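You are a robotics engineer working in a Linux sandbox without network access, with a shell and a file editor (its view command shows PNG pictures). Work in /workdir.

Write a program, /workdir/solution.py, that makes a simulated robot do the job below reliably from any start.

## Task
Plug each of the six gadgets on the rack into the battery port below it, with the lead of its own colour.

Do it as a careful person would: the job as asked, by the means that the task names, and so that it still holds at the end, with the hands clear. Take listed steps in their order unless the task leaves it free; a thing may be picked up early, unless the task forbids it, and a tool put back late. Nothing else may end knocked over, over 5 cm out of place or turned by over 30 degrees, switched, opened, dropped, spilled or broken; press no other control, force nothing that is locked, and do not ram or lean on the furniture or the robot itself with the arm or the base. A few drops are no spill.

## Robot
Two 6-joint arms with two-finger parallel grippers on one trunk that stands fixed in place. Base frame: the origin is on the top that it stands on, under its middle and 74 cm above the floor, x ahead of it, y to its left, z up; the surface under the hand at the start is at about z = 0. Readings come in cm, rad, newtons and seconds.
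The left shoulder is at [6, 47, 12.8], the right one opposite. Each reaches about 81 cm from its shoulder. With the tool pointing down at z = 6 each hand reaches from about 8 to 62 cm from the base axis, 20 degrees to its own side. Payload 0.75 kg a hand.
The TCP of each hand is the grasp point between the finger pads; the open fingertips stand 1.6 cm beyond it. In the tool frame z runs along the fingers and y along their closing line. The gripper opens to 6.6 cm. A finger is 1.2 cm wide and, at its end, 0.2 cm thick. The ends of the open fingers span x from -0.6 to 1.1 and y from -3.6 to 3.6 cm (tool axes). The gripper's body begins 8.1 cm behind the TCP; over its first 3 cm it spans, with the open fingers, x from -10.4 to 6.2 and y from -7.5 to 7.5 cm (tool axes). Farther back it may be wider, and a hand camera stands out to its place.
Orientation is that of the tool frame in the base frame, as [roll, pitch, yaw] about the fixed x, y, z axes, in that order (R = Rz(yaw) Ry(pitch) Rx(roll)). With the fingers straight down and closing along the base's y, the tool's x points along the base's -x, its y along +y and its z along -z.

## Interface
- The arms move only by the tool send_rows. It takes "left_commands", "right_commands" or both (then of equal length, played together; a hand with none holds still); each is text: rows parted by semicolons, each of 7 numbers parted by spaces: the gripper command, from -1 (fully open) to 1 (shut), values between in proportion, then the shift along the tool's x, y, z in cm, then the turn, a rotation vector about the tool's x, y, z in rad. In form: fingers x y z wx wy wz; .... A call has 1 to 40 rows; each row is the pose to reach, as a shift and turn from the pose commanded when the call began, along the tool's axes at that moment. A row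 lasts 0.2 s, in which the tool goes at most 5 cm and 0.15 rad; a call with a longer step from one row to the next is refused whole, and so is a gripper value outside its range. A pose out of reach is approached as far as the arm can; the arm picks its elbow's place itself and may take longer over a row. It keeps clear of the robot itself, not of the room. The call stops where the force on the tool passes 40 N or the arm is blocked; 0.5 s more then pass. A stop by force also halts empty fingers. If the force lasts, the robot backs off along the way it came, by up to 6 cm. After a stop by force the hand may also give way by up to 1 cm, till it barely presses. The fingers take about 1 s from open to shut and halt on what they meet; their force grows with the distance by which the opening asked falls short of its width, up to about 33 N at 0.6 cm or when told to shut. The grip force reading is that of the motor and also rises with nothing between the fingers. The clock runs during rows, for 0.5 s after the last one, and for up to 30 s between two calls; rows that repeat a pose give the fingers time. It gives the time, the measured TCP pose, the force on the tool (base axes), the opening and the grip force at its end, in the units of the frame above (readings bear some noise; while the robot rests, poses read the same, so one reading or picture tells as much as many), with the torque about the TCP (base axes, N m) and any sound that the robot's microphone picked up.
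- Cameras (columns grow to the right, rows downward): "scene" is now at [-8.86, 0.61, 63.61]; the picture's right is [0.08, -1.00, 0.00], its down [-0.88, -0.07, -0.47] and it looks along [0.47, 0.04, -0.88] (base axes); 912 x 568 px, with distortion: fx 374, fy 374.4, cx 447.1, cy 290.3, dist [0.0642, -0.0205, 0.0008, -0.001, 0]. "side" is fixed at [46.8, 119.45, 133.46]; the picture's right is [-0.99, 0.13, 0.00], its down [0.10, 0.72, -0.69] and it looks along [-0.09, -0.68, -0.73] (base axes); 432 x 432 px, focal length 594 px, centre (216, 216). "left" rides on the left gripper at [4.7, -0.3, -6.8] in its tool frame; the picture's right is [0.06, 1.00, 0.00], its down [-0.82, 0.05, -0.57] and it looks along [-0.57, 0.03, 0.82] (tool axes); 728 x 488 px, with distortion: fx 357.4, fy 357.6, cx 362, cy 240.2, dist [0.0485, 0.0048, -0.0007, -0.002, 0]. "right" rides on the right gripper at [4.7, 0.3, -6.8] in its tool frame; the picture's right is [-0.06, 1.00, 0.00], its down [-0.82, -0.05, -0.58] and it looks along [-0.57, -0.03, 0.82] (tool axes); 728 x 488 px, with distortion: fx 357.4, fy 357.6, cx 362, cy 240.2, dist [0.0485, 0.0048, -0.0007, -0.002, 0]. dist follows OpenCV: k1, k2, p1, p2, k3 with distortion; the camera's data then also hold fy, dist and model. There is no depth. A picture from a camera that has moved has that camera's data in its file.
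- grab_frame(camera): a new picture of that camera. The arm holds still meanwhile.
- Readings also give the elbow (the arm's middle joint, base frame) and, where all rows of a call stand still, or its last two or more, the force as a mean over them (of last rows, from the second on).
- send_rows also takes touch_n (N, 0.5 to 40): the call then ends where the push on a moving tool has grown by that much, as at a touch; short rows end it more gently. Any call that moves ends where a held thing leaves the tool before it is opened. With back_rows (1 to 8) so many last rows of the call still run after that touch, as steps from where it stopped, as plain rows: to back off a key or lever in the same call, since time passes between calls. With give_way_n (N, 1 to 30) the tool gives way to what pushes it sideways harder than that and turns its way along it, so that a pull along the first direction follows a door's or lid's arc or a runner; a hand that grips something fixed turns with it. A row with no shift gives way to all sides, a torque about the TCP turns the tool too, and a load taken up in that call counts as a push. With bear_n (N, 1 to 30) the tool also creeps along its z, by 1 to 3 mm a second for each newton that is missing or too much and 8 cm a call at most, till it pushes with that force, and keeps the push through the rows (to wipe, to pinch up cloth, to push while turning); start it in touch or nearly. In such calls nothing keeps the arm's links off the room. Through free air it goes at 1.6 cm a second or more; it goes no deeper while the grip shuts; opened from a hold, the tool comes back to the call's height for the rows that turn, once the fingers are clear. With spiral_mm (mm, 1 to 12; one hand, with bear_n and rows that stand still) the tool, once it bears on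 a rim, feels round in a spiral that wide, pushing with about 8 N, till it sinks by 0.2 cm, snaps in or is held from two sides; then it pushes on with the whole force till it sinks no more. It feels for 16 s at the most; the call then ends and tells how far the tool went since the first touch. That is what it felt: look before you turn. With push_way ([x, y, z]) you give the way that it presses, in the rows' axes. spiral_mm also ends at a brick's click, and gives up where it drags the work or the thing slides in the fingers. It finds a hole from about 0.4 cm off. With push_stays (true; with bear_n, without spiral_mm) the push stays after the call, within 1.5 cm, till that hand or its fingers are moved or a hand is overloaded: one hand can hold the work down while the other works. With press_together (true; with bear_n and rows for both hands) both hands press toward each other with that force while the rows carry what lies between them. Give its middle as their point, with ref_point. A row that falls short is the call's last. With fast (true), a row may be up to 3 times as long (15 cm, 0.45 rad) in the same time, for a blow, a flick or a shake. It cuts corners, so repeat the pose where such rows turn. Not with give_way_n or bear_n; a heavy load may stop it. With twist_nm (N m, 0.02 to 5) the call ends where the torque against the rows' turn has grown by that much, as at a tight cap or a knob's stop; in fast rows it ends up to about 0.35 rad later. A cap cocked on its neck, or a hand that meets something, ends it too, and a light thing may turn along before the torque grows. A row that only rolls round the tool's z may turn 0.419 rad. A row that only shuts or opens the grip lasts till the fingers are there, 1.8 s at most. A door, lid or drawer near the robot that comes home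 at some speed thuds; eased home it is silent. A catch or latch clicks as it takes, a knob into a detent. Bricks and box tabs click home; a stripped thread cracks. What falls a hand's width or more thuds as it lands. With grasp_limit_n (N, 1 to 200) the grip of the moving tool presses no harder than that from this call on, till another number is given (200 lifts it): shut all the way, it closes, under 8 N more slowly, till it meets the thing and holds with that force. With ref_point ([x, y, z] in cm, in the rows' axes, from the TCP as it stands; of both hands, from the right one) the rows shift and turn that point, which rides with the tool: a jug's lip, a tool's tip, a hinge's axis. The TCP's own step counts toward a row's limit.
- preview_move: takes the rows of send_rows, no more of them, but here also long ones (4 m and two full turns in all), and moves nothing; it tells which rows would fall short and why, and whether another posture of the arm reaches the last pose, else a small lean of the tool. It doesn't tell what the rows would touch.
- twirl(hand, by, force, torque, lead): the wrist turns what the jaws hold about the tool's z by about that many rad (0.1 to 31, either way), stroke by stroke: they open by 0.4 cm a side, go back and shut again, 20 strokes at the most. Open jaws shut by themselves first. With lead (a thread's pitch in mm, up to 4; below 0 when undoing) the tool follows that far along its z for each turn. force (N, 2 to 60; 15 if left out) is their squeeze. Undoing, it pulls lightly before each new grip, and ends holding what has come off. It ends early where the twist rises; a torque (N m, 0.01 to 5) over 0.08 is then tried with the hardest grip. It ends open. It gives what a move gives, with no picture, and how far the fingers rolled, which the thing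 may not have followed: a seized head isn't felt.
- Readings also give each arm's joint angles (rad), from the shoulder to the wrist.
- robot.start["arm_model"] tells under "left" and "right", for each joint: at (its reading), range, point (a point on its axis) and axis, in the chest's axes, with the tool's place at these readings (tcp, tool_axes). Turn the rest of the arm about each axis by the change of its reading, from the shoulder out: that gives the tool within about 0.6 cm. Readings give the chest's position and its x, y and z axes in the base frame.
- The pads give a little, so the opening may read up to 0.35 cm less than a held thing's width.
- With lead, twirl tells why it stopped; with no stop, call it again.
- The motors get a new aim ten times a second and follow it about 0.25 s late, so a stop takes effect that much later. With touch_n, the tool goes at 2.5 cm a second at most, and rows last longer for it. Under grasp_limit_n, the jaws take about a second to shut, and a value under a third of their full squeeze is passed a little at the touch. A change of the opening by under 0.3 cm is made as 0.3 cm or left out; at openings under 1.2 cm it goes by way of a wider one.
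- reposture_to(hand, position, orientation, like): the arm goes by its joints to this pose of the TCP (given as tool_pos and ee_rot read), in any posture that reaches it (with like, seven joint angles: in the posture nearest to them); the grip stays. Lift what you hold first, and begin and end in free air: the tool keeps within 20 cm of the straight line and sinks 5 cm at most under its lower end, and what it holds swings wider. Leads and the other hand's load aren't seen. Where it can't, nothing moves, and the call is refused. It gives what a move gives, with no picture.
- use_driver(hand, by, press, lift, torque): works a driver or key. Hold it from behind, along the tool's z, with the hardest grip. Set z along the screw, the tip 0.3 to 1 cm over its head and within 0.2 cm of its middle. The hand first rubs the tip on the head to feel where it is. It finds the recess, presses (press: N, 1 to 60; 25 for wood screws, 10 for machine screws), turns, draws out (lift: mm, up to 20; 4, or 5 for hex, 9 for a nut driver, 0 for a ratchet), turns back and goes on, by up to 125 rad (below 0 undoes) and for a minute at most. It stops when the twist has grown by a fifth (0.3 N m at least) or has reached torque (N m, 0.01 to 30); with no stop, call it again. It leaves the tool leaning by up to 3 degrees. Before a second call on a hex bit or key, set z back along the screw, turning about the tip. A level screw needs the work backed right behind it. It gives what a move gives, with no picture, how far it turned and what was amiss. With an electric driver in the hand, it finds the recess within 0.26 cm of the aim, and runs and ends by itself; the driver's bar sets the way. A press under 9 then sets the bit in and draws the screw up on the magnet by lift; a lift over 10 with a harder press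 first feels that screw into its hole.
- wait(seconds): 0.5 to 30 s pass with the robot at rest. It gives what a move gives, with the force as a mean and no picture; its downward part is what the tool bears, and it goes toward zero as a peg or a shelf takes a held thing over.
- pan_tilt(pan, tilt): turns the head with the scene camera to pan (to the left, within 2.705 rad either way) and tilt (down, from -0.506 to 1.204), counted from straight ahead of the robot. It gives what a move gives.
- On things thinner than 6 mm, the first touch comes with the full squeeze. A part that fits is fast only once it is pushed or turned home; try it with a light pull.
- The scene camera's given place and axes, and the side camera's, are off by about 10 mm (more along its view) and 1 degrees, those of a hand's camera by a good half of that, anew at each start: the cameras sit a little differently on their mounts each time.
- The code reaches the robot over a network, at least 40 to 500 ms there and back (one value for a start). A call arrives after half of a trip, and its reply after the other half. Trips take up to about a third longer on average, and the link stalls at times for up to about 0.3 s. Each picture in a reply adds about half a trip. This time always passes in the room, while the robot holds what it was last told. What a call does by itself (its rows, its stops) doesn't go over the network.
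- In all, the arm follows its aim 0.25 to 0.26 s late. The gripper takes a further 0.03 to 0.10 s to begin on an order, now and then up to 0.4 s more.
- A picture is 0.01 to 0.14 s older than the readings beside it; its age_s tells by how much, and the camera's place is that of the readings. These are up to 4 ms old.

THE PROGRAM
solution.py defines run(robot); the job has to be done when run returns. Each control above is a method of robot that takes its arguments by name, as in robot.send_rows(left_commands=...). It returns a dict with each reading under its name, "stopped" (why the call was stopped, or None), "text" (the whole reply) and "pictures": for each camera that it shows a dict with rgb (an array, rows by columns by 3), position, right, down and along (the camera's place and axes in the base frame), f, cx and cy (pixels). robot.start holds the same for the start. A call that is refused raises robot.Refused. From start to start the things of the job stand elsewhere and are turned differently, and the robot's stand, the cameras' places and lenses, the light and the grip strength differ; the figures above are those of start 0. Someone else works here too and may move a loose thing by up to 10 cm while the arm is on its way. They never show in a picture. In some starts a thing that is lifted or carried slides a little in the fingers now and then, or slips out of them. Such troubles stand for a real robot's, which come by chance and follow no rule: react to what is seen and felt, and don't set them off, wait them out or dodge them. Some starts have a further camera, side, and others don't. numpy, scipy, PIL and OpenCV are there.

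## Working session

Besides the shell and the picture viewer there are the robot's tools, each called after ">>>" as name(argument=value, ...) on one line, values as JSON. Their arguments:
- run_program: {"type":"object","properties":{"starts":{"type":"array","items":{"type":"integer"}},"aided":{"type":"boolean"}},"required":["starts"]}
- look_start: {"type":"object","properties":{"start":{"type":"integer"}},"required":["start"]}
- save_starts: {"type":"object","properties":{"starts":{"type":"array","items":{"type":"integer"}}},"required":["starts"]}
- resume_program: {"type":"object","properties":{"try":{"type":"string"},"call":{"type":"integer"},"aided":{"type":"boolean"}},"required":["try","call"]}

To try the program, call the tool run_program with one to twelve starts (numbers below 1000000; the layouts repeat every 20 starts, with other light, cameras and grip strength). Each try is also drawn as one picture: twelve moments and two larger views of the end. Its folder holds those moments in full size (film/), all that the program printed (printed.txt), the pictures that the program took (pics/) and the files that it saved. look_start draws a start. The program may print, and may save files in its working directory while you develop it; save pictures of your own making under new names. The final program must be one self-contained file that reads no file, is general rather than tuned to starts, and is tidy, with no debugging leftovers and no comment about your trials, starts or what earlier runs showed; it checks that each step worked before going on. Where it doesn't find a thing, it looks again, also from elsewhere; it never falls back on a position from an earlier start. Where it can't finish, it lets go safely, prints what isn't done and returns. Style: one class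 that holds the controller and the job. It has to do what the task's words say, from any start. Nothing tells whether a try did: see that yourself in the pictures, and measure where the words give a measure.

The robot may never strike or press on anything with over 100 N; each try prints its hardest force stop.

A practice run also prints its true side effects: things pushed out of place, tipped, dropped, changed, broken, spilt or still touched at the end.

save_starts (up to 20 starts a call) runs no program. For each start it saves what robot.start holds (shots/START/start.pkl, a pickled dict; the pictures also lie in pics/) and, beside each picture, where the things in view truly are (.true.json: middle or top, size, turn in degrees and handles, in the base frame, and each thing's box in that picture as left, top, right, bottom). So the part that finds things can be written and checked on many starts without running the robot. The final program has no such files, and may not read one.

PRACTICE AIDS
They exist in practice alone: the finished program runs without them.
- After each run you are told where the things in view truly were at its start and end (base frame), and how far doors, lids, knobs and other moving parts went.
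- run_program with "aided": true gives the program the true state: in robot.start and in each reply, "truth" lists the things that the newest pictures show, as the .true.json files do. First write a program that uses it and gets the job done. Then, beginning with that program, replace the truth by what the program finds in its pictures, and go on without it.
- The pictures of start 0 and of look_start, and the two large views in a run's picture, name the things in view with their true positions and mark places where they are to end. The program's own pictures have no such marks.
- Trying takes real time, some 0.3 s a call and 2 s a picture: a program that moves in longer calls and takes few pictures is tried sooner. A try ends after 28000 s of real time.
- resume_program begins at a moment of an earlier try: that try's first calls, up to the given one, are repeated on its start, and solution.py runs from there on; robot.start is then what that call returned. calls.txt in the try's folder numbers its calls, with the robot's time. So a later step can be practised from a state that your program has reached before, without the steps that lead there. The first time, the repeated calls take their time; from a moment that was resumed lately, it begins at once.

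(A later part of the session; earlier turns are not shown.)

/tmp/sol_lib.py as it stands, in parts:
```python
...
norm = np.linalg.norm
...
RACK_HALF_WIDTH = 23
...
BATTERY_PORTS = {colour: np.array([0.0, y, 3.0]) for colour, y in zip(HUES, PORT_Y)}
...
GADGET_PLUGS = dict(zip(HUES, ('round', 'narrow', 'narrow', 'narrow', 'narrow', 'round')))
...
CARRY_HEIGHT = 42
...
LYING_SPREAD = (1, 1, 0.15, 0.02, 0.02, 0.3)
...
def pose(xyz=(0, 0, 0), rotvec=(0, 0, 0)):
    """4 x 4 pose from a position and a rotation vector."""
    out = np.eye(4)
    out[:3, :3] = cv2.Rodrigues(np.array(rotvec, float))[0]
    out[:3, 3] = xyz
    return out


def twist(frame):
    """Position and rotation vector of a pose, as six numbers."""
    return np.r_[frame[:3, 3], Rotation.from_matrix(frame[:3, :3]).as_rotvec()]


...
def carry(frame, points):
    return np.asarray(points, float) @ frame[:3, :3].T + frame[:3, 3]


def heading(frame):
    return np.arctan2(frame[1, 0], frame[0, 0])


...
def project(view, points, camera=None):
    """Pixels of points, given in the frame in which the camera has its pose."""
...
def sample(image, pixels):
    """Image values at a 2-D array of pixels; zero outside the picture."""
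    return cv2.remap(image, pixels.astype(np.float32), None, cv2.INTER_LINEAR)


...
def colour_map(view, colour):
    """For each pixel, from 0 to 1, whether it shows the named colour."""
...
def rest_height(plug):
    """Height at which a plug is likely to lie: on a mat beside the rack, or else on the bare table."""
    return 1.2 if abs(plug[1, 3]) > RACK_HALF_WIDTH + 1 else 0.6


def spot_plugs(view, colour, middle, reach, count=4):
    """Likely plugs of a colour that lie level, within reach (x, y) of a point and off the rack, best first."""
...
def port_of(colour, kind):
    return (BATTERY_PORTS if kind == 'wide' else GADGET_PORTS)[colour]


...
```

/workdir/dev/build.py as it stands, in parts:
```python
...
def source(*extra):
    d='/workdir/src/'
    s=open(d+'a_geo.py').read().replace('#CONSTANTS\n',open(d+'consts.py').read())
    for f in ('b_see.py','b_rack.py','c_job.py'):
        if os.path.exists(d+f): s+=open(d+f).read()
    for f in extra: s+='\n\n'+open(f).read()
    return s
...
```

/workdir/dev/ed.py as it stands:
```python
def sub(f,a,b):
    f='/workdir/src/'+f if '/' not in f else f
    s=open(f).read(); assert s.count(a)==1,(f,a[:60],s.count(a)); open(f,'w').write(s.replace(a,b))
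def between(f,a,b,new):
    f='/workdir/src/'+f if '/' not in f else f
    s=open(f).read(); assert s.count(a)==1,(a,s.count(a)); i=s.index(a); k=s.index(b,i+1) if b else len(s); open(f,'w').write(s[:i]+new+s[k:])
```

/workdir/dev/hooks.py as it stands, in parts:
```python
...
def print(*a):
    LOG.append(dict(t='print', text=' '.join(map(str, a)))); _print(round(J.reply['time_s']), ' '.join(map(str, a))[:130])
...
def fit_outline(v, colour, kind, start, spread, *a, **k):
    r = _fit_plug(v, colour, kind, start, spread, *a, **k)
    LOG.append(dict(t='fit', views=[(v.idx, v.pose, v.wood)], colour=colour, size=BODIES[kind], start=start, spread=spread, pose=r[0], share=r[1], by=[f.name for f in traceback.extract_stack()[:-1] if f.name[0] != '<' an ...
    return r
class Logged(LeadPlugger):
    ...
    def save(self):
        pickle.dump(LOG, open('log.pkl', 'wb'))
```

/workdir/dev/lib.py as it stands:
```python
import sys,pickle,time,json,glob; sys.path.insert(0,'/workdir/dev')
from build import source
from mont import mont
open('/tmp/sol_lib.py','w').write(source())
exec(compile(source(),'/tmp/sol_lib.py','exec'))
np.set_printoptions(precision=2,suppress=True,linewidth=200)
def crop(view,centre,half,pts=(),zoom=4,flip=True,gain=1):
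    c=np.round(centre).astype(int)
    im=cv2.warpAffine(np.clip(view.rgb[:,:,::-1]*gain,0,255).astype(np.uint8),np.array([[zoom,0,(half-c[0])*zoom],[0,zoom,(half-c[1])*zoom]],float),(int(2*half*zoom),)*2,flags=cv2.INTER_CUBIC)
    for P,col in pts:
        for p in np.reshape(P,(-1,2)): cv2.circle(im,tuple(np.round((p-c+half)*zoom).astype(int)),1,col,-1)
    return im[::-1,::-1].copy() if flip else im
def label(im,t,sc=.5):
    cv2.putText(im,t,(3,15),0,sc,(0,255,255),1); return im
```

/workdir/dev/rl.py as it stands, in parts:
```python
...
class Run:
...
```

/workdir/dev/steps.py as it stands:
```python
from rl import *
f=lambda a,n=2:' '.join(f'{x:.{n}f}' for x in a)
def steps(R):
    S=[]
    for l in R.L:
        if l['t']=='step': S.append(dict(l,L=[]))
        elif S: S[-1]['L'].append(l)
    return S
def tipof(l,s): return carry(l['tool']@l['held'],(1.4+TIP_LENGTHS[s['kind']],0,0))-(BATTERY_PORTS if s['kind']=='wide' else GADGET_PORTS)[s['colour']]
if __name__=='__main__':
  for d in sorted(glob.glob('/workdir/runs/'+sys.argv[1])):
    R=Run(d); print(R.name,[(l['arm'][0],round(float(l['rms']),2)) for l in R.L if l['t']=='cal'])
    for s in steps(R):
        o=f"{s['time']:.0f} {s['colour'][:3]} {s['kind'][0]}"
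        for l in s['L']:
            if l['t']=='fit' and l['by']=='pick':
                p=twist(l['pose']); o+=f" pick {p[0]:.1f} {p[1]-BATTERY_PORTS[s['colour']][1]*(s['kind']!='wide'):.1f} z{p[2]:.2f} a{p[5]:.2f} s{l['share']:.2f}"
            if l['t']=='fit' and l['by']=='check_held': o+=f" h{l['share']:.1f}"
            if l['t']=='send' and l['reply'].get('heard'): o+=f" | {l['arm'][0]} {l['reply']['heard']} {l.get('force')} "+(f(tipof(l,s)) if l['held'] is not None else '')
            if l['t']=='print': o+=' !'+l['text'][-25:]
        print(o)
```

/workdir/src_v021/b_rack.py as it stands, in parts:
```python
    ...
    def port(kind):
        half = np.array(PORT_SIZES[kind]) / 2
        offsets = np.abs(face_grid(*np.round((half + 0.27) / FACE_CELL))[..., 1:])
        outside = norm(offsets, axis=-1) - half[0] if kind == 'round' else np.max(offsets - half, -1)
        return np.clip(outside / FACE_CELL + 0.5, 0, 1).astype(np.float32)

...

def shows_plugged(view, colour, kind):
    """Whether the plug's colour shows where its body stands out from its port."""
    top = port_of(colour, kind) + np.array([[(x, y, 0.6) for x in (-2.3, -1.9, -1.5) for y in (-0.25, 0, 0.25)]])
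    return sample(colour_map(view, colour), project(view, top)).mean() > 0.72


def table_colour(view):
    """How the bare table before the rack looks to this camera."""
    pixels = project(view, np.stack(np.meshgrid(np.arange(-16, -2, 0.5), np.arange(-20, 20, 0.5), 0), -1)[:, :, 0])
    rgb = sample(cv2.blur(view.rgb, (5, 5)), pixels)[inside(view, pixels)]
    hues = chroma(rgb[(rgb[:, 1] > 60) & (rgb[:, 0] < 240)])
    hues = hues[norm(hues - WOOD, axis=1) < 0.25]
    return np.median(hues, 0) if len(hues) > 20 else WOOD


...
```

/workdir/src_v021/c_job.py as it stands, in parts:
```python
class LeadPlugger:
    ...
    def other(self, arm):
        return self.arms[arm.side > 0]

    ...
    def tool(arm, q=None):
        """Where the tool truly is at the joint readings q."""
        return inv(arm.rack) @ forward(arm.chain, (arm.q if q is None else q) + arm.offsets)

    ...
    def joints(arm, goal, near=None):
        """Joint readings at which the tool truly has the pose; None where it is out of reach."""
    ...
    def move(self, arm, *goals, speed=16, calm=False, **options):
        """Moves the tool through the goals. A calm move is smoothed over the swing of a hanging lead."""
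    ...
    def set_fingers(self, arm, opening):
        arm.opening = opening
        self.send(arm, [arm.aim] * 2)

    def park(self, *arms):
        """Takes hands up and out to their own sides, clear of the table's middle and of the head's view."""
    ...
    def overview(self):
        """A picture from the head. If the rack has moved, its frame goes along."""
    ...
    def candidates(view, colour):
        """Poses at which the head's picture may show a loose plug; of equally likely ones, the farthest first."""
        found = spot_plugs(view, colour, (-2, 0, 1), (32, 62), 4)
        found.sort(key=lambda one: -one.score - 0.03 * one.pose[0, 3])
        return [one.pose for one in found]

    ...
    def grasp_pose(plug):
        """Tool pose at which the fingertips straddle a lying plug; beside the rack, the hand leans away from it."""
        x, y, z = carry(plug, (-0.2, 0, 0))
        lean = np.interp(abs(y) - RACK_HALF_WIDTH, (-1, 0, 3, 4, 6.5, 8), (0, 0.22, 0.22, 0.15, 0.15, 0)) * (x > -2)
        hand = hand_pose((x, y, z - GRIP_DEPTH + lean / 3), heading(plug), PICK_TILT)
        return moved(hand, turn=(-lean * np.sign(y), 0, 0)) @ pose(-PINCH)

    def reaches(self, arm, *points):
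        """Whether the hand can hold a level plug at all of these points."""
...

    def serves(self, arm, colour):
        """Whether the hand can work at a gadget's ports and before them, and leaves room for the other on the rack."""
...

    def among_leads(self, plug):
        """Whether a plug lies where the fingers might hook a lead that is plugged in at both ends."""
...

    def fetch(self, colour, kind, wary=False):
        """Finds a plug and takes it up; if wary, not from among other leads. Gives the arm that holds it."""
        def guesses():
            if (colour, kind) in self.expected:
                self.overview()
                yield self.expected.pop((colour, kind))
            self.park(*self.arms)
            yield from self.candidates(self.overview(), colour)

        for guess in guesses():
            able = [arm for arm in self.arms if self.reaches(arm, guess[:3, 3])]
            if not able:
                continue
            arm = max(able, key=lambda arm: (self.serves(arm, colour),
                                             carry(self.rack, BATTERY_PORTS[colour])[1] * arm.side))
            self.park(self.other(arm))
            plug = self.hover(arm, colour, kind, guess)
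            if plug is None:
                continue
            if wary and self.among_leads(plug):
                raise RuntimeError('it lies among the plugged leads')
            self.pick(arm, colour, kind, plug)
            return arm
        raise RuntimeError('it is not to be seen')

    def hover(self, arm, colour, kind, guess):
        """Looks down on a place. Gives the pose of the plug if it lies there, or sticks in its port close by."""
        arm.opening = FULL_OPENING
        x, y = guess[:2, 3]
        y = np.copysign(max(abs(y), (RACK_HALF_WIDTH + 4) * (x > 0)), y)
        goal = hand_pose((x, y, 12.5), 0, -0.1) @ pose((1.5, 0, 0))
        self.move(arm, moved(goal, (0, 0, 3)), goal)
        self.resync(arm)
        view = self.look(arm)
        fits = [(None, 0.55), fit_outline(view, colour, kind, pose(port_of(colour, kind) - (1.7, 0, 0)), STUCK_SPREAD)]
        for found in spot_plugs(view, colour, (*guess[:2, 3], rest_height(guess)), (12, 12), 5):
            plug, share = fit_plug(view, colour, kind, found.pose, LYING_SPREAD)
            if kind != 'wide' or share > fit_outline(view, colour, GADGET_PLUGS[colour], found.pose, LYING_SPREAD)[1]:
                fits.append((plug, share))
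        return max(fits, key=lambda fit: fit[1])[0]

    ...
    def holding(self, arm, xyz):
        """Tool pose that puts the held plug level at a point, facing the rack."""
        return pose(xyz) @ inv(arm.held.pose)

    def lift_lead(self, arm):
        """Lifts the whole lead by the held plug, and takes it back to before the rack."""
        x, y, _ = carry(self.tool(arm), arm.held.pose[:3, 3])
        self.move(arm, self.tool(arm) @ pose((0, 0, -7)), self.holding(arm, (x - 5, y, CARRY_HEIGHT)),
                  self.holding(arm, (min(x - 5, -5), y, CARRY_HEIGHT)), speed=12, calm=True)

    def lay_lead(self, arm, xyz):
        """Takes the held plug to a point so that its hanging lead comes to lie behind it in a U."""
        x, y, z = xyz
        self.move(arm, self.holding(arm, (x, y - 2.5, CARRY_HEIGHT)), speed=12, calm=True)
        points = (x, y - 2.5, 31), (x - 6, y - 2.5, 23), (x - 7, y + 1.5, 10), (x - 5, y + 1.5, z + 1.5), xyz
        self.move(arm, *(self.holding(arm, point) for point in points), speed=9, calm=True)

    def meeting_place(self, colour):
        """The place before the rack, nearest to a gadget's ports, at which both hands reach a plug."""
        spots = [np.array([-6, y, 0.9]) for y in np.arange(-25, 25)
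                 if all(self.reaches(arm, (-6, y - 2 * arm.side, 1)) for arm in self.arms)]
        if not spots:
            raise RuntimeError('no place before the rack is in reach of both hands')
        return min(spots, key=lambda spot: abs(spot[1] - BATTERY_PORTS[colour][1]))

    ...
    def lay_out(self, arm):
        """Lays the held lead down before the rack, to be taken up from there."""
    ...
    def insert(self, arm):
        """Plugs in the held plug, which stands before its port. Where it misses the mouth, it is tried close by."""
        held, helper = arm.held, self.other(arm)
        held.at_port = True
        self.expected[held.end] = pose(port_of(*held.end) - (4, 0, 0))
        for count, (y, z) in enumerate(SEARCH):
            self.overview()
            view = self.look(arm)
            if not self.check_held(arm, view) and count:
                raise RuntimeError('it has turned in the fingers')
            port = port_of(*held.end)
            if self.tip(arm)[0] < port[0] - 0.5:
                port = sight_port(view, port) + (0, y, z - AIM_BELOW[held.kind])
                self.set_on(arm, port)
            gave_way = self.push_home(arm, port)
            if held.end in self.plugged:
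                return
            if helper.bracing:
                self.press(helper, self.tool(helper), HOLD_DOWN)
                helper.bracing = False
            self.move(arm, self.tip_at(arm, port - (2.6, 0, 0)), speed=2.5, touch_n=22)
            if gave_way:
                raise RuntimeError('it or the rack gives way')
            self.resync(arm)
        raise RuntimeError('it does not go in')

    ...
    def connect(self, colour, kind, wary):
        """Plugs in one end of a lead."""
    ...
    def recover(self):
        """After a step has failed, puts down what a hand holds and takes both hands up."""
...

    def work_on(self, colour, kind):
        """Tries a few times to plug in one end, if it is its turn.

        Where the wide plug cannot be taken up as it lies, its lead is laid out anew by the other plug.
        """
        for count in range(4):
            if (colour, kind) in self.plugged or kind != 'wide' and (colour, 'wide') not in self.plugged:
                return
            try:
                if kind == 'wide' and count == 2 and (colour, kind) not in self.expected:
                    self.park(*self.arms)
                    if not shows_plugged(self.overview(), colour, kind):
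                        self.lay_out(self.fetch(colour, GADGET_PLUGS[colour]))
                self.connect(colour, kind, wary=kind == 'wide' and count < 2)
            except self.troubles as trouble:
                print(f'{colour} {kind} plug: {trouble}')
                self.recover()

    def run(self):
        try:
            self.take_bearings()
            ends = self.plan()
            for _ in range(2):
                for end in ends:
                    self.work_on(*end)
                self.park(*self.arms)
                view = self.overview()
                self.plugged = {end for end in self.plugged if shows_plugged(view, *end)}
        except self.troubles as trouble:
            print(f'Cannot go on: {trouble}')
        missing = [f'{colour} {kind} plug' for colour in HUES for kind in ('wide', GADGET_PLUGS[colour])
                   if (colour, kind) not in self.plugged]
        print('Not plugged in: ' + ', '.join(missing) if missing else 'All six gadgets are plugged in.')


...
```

View /workdir/pics/h.png

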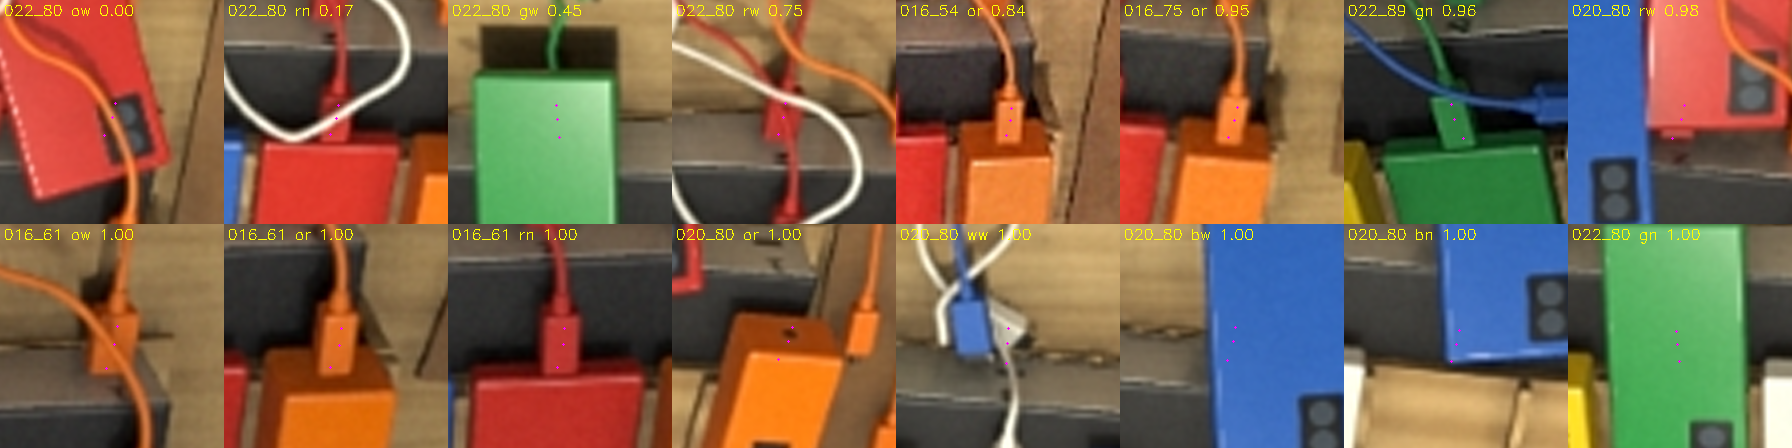

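```bash
cd /workdir/dev && cat > ver4.py <<'E'
from rl import *
import collections
A=collections.defaultdict(list)
for name,idx,last,v,lab in pickle.load(open('/tmp/ver2.pkl','rb')):
    if name in('016_61','020_80','022_80','020_95'): continue
    for (c,k),t in lab.items():
        top = port_of(c, k) + np.array([[(x, y, 0.6) for x in (-2.3, -1.9, -1.5)] for y in (-1.7,-0.25, 0, 0.25,1.7)])
        px=project(v,top); s=sample(colour_map(v,c),px)[1:-1].mean(); L=np.log(sample(v.rgb,px).mean(1)+15)
        d=norm(L[[0,-1]]-L[2],axis=1)
        A[c=='white',k=='wide',bool(t)].append((s,d.max(),d.min(),name,idx,c))
for k in sorted(A):
    B=np.array([a[:3] for a in A[k]])
    if k[2]: print(k,len(B),'min',np.sort(B,0)[:3].T.tolist().__repr__()[:0],np.sort(B,0)[:3].T.ravel())
    else: print(k,len(B),'pass',(B[:,0]>.72).sum(),[(a[3],a[4],a[5][0],round(float(a[1]),2),round(float(a[2]),2)) for a in sorted(A[k],key=lambda a:-a[1]) if a[0]>.72][:7])
E
python3 ver4.py
```

```text
(False, False, False) 420 pass 2 [('022_95', 108, 'b', 0.37, 0.09), ('022_83', 151, 'g', 0.22, 0.12)]
(False, False, True) 288 min  [0.84 0.95 0.96 1.24 1.26 1.27 0.44 0.66 0.67]
(False, True, False) 380 pass 7 [('022_91', 153, 'r', 1.1, 1.09), ('022_91', 138, 'r', 1.06, 1.04), ('022_91', 168, 'r', 1.05, 0.99), ('022_91', 126, 'r', 0.98, 0.94), ('022_91', 120, 'r', 0.96, 0.92), ('022_91', 117, 'r', 0.96, 0.91), ('022_91', 123, 'r', 0.95, 0.91)]
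(False, True, True) 328 min  [1.   1.   1.   0.04 0.04 0.05 0.01 0.02 0.02]
(True, False, False) 103 pass 3 [('022_78', 81, 'w', 1.03, 0.93), ('022_83', 151, 'w', 0.02, 0.02), ('022_91', 93, 'w', 0.02, 0.02)]
(True, False, True) 74 min  [1.   1.   1.   2.5  2.5  2.59 2.42 2.45 2.55]
(True, True, False) 95 pass 8 [('022_89', 96, 'w', 0.66, 0.62), ('022_89', 72, 'w', 0.65, 0.5), ('022_89', 129, 'w', 0.47, 0.37), ('022_89', 147, 'w', 0.45, 0.41), ('022_89', 138, 'w', 0.44, 0.35), ('022_89', 120, 'w', 0.43, 0.37), ('022_89', 144, 'w', 0.42, 0.35)]
(True, True, True) 82 min  [1.   1.   1.   1.37 1.41 1.47 0.55 0.63 0.69]
```

```bash
cd /workdir/dev && cat > q5.py <<'E'
from steps import *
for d in sorted(glob.glob('/workdir/runs/'+sys.argv[1])):
    R=Run(d); hurt=set(); seen={}
    for s in steps(R):
        pr=[l['text'] for l in s['L'] if l['t']=='print']
        if s['colour'] in hurt and s['kind']=='wide' and seen.setdefault(s['colour'],s['time'])>s['time']-110:
            o=f"{R.name} {s['time']:.0f} {s['colour'][:3]}:"; last=None
            for l in s['L']:
                if l['t']=='fit' and l['by']=='pick': e=f"pick{l['size'][1]}({f(twist(l['pose'])[:3],1)} a{heading(l['pose']):.1f} s{l['share']:.2f})"; key=('p',l['views'][0][0])
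                elif l['t']=='send' and l['by'] in('lift_lead','push_home'): e=key=l['arm'][0]+'-'+l['by'][:4]
                elif l['t']=='print': e=key='!'+l['text'].split('plug: ')[-1][:30].replace('the ','').replace('it ','')
                else: continue
                if key!=last: o+=' '+e
                last=key
            print(o[:230])
        if any('DROP' in p for p in pr): hurt.add(s['colour'])
E
python3 q5.py '022*'
```

```text
022_78 426 gre: !is not to be seen pick1.4(-4.0 -4.4 0.2 a0.3 s0.92) !fingers shut to 1.08 cm on
022_78 478 gre: !is not to be seen
022_78 912 ora: pick1.7(-17.6 15.1 0.8 a-1.7 s0.86) l-lift l-push
022_80 353 gre: !lies among plugged lead pick1.4(-11.1 -8.4 0.6 a-1.8 s0.81) !has slid in fingers
022_80 395 gre: pick1.7(-12.4 -16.2 0.7 a-1.6 s0.97) r-lift r-push
022_80 704 whi: !is not to be seen pick1.4(-14.3 -5.1 0.6 a-1.2 s0.98) r-lift
022_80 769 whi: !is not to be seen
022_80 785 whi: !is not to be seen
022_81 488 whi: !is not to be seen pick1.4(-8.0 -2.7 0.7 a-1.6 s0.97) l-lift
022_81 548 whi: pick1.7(-10.2 -5.2 0.6 a-1.7 s0.93) l-lift l-push
022_81 813 ora: pick1.7(-15.4 13.8 0.9 a-1.4 s0.91) l-lift l-push
022_82 213 gre: pick1.7(-8.2 -3.5 0.7 a-1.4 s0.97) r-lift r-push
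022_82 472 blu: pick1.7(-9.3 11.4 0.7 a-1.7 s0.89) r-lift r-push
022_83 324 gre: !lies among plugged lead pick1.4(-9.8 -20.2 1.6 a-1.5 s0.77) !fingers shut to 1.58 cm on
022_83 358 gre: pick1.7(-9.8 -21.1 0.6 a-1.4 s0.98) r-lift r-push
022_83 829 whi: pick1.7(1.8 -32.5 1.3 a-0.5 s0.86) r-lift r-push
022_85 315 gre: pick1.7(1.6 39.2 1.1 a-0.5 s0.88) !stopped in row 4 (left hand):  pick1.4(1.1 39.4 2.0 a-0.6 s0.74) !fingers shut to 1.59 cm on
022_85 349 gre: pick1.7(1.8 39.0 1.2 a-0.6 s0.91) l-lift pick1.7(-6.1 -3.9 0.5 a-0.2 s0.85) r-lift r-push
022_85 624 blu: pick1.7(-17.1 -3.1 0.9 a-1.6 s0.96) l-lift l-push
022_87 464 whi: pick1.7(-3.3 -40.4 1.2 a-0.9 s0.87) r-lift r-push
022_87 597 blu: !lies among plugged lead pick1.4(-10.5 1.5 0.6 a-1.4 s0.76) !has slid in fingers
022_87 633 blu: pick1.7(-7.6 -3.3 2.1 a-1.0 s0.76) !fingers shut to 0.0 cm on 
022_88 328 gre: !is not to be seen !right hand cannot reach [-
022_88 354 gre: !is not to be seen
022_88 488 blu: pick1.7(-5.9 39.7 1.2 a-1.4 s0.88) l-lift l-push
022_89 402 whi: !is not to be seen pick1.4(-10.3 -4.9 -0.3 a-0.8 s0.92) !fingers shut to 1.08 cm on
022_89 443 whi: !is not to be seen
022_89 491 blu: pick1.7(-9.4 7.0 1.2 a-1.5 s0.78) !fingers shut to 1.13 cm on pick1.4(-5.4 -0.9 0.2 a-0.9 s0.89) !fingers shut to 1.08 cm on
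022_89 538 blu: pick1.7(-9.3 5.6 0.2 a-1.5 s0.77) !fingers shut to 1.1 cm on 
022_90 581 red: !lies among plugged lead pick1.4(-13.6 -23.1 0.7 a-1.1 s0.99) r-lift
022_90 636 red: pick1.7(-9.7 8.6 1.2 a-1.6 s0.67) l-lift l-push
022_90 822 ora: pick1.7(-11.3 19.2 -0.2 a-1.4 s0.73) !stopped in row 3 (left hand):  pick1.3(-7.6 13.7 0.7 a-0.8 s0.90) l-lift
022_90 892 ora: !is not to be seen
022_90 905 ora: !is not to be seen
022_90 923 ora: !is not to be seen
022_91 389 whi: !lies among plugged lead pick1.4(-12.1 -4.9 1.4 a-1.1 s0.53) !fingers shut to 0.17 cm on
022_91 422 whi: !is not to be seen
022_91 740 ora: !is not to be seen pick1.3(-12.7 15.5 0.6 a-0.4 s0.96) l-lift
022_91 808 ora: pick1.7(-8.9 13.2 1.0 a0.1 s0.94) l-lift !stopped in row 11 (left hand):
022_91 837 ora: !is not to be seen
022_95 228 gre: !is not to be seen pick1.4(-8.5 23.0 0.5 a-1.3 s0.97) l-lift
022_95 290 gre: !right hand cannot reach [-
022_95 296 gre: !right hand cannot reach [-
022_95 444 blu: !lies among plugged lead pick1.4(-5.6 -5.0 2.3 a-1.7 s0.38) !has moved
022_95 473 blu: pick1.7(-5.6 -4.8 1.3 a-1.7 s0.65) !has slid in fingers
```

```bash
cd /workdir/dev && python3 - <<'E'
from ed import *
J='c_job.py'
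between('b_rack.py','def shows_plugged','def table_colour','''def shows_plugged(view, colour, kind):
    """Whether the plug's colour shows where its body stands out from its port. White must outshine what is beside."""
    top = np.array([[(x, y, 0.6) for x in (-2.3, -1.9, -1.5)] for y in (-1.7, -0.25, 0, 0.25, 1.7)])
    pixels = project(view, port_of(colour, kind) + top)
    right, _, middle, _, left = sample(view.rgb, pixels).mean((1, 2)) + 15
    plain = colour != 'white' or middle > 1.55 * min(left, right)
    return plain and sample(colour_map(view, colour), pixels[1:-1]).mean() > 0.72


''')
between(J,'        def guesses():','    def hover(','''        def guesses():
            if (colour, kind) in self.expected:
                self.overview()
                yield self.expected.pop((colour, kind))
            self.park(*self.arms)
            yield from self.candidates(self.overview(), colour)
            yield pose(BATTERY_PORTS[colour] - (9, 0, 2))
            if (colour, 'wide') not in self.plugged:
                yield from (pose((11, (RACK_HALF_WIDTH + 12) * arm.side, 1)) for arm in self.arms)

        aside = carry(self.rack, BATTERY_PORTS[colour])[1]
        arms = sorted(self.arms, key=lambda arm: (self.serves(arm, colour), aside * arm.side), reverse=True)
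        for guess in guesses():
            for arm in (arm for arm in arms if self.reaches(arm, guess[:3, 3])):
                self.park(self.other(arm))
                plug = self.hover(arm, colour, kind, guess)
                if plug is None:
                    break
                if wary and self.among_leads(plug):
                    raise RuntimeError('it lies among the plugged leads')
                if self.joints(arm, self.grasp_pose(plug)) is not None:
                    self.pick(arm, colour, kind, plug)
                    return arm
        raise RuntimeError('it is not to be seen within reach')

''')
sub(J,"""        for found in spot_plugs(view, colour, (*guess[:2, 3], rest_height(guess)), (12, 12), 5):
""","""        rivals = {'wide', GADGET_PLUGS[colour]} - {kind} if (colour, 'wide') not in self.plugged else ()
        for found in spot_plugs(view, colour, (*guess[:2, 3], rest_height(guess)), (12, 12), 5):
""")
sub(J,"""            if kind != 'wide' or share > fit_outline(view, colour, GADGET_PLUGS[colour], found.pose, LYING_SPREAD)[1]:
""","""            if all(share > fit_outline(view, colour, rival, found.pose, LYING_SPREAD)[1] for rival in rivals):
""")
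between(J,'    def lay_lead(self, arm, xyz):','    def meeting_place','''    def lay_lead(self, arm, xyz):
        """Takes the held plug to a point so that its hanging lead comes to lie behind it in a U, the way it curls."""
        (x, y, z), curl = xyz, 1 if arm.held.kind == 'wide' else -1
        start, bend = y - 2.5 * curl, y + 1.5 * curl
        self.move(arm, self.holding(arm, (x, start, CARRY_HEIGHT)), speed=12, calm=True)
        points = (x, start, 31), (x - 6, start, 23), (x - 7, bend, 10), (x - 5, bend, z + 1.5), xyz
        self.move(arm, *(self.holding(arm, point) for point in points), speed=9, calm=True)

''')
between(J,'    def work_on(self, colour, kind):','    def run(self):','''    def untangle(self, colour):
        """Lays a lead out anew by its gadget's plug, if both its ends are loose."""
        self.park(*self.arms)
        view = self.overview()
        if not any(shows_plugged(view, colour, kind) for kind in ('wide', GADGET_PLUGS[colour])):
            self.lay_out(self.fetch(colour, GADGET_PLUGS[colour]))

    def work_on(self, colour, kind):
        """Tries a few times to plug in one end, if it is its turn; the later tries are bolder."""
        for count in range(4):
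            if (colour, kind) in self.plugged or kind != 'wide' and (colour, 'wide') not in self.plugged:
                return
            try:
                if kind == 'wide' and count == 2 and (colour, kind) not in self.expected:
                    self.untangle(colour)
                self.connect(colour, kind, wary=kind == 'wide' and count < 2)
            except self.troubles as trouble:
                print(f'{colour} {kind} plug: {trouble}')
                self.recover()

''')
E
cat > ver5.py <<'E'
from rl import *
import collections
A=collections.Counter()
for name,idx,last,v,lab in pickle.load(open('/tmp/ver2.pkl','rb')):
    if name in('016_61','020_80','022_80','020_95'): continue
    for (c,k),t in lab.items(): A[c=='white',bool(t),bool(shows_plugged(v,c,k))]+=1
print(A)
E
python3 ver5.py; cd /workdir; awk 'length>120{print FILENAME": "FNR": "length}' src/*.py
cat > dev/inject3.py <<'E'
class Dropper(Logged):
    rng = None; armed = None; count = 0
    def pick(self, arm, colour, kind, plug):
        super().pick(arm, colour, kind, plug)
        if self.rng is None:
            self.rng = np.random.default_rng(int(abs(self.robot.start['left_tool_pos'][1] * 100) + self.head.view.rgb.sum() % 1000) + 2)
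            self.todo = {int(self.rng.integers(a, a + 4)) for a in (0, 6, 12)}
        self.armed = None
        if self.count in self.todo:
            self.armed = self.rng.integers(3, 22) if kind == 'wide' else self.rng.integers(3, 13)
        self.count += 1
    def send(self, arm, aims, **o):
        if self.armed is not None and arm.held and not arm.held.at_port:
            if self.armed < len(aims):
                n, self.armed = self.armed, None
                super().send(arm, aims[:n + 1], **o); self.set_fingers(arm, 2.6); self.set_fingers(arm, 0); arm.aim_known = False
                return f'DROP at {self.tool(arm)[:3, 3].round()}'
            self.armed -= len(aims)
        return super().send(arm, aims, **o)
def run(robot):
    global J
    J = Dropper(robot)
    try: J.run()
    finally: J.save()
E
python3 dev/build.py dev/hooks.py dev/inject3.py
```

```text
Counter({(False, False, False): 791, (False, True, True): 616, (True, False, False): 197, (True, True, True): 156, (False, False, True): 9, (True, False, True): 1})
```

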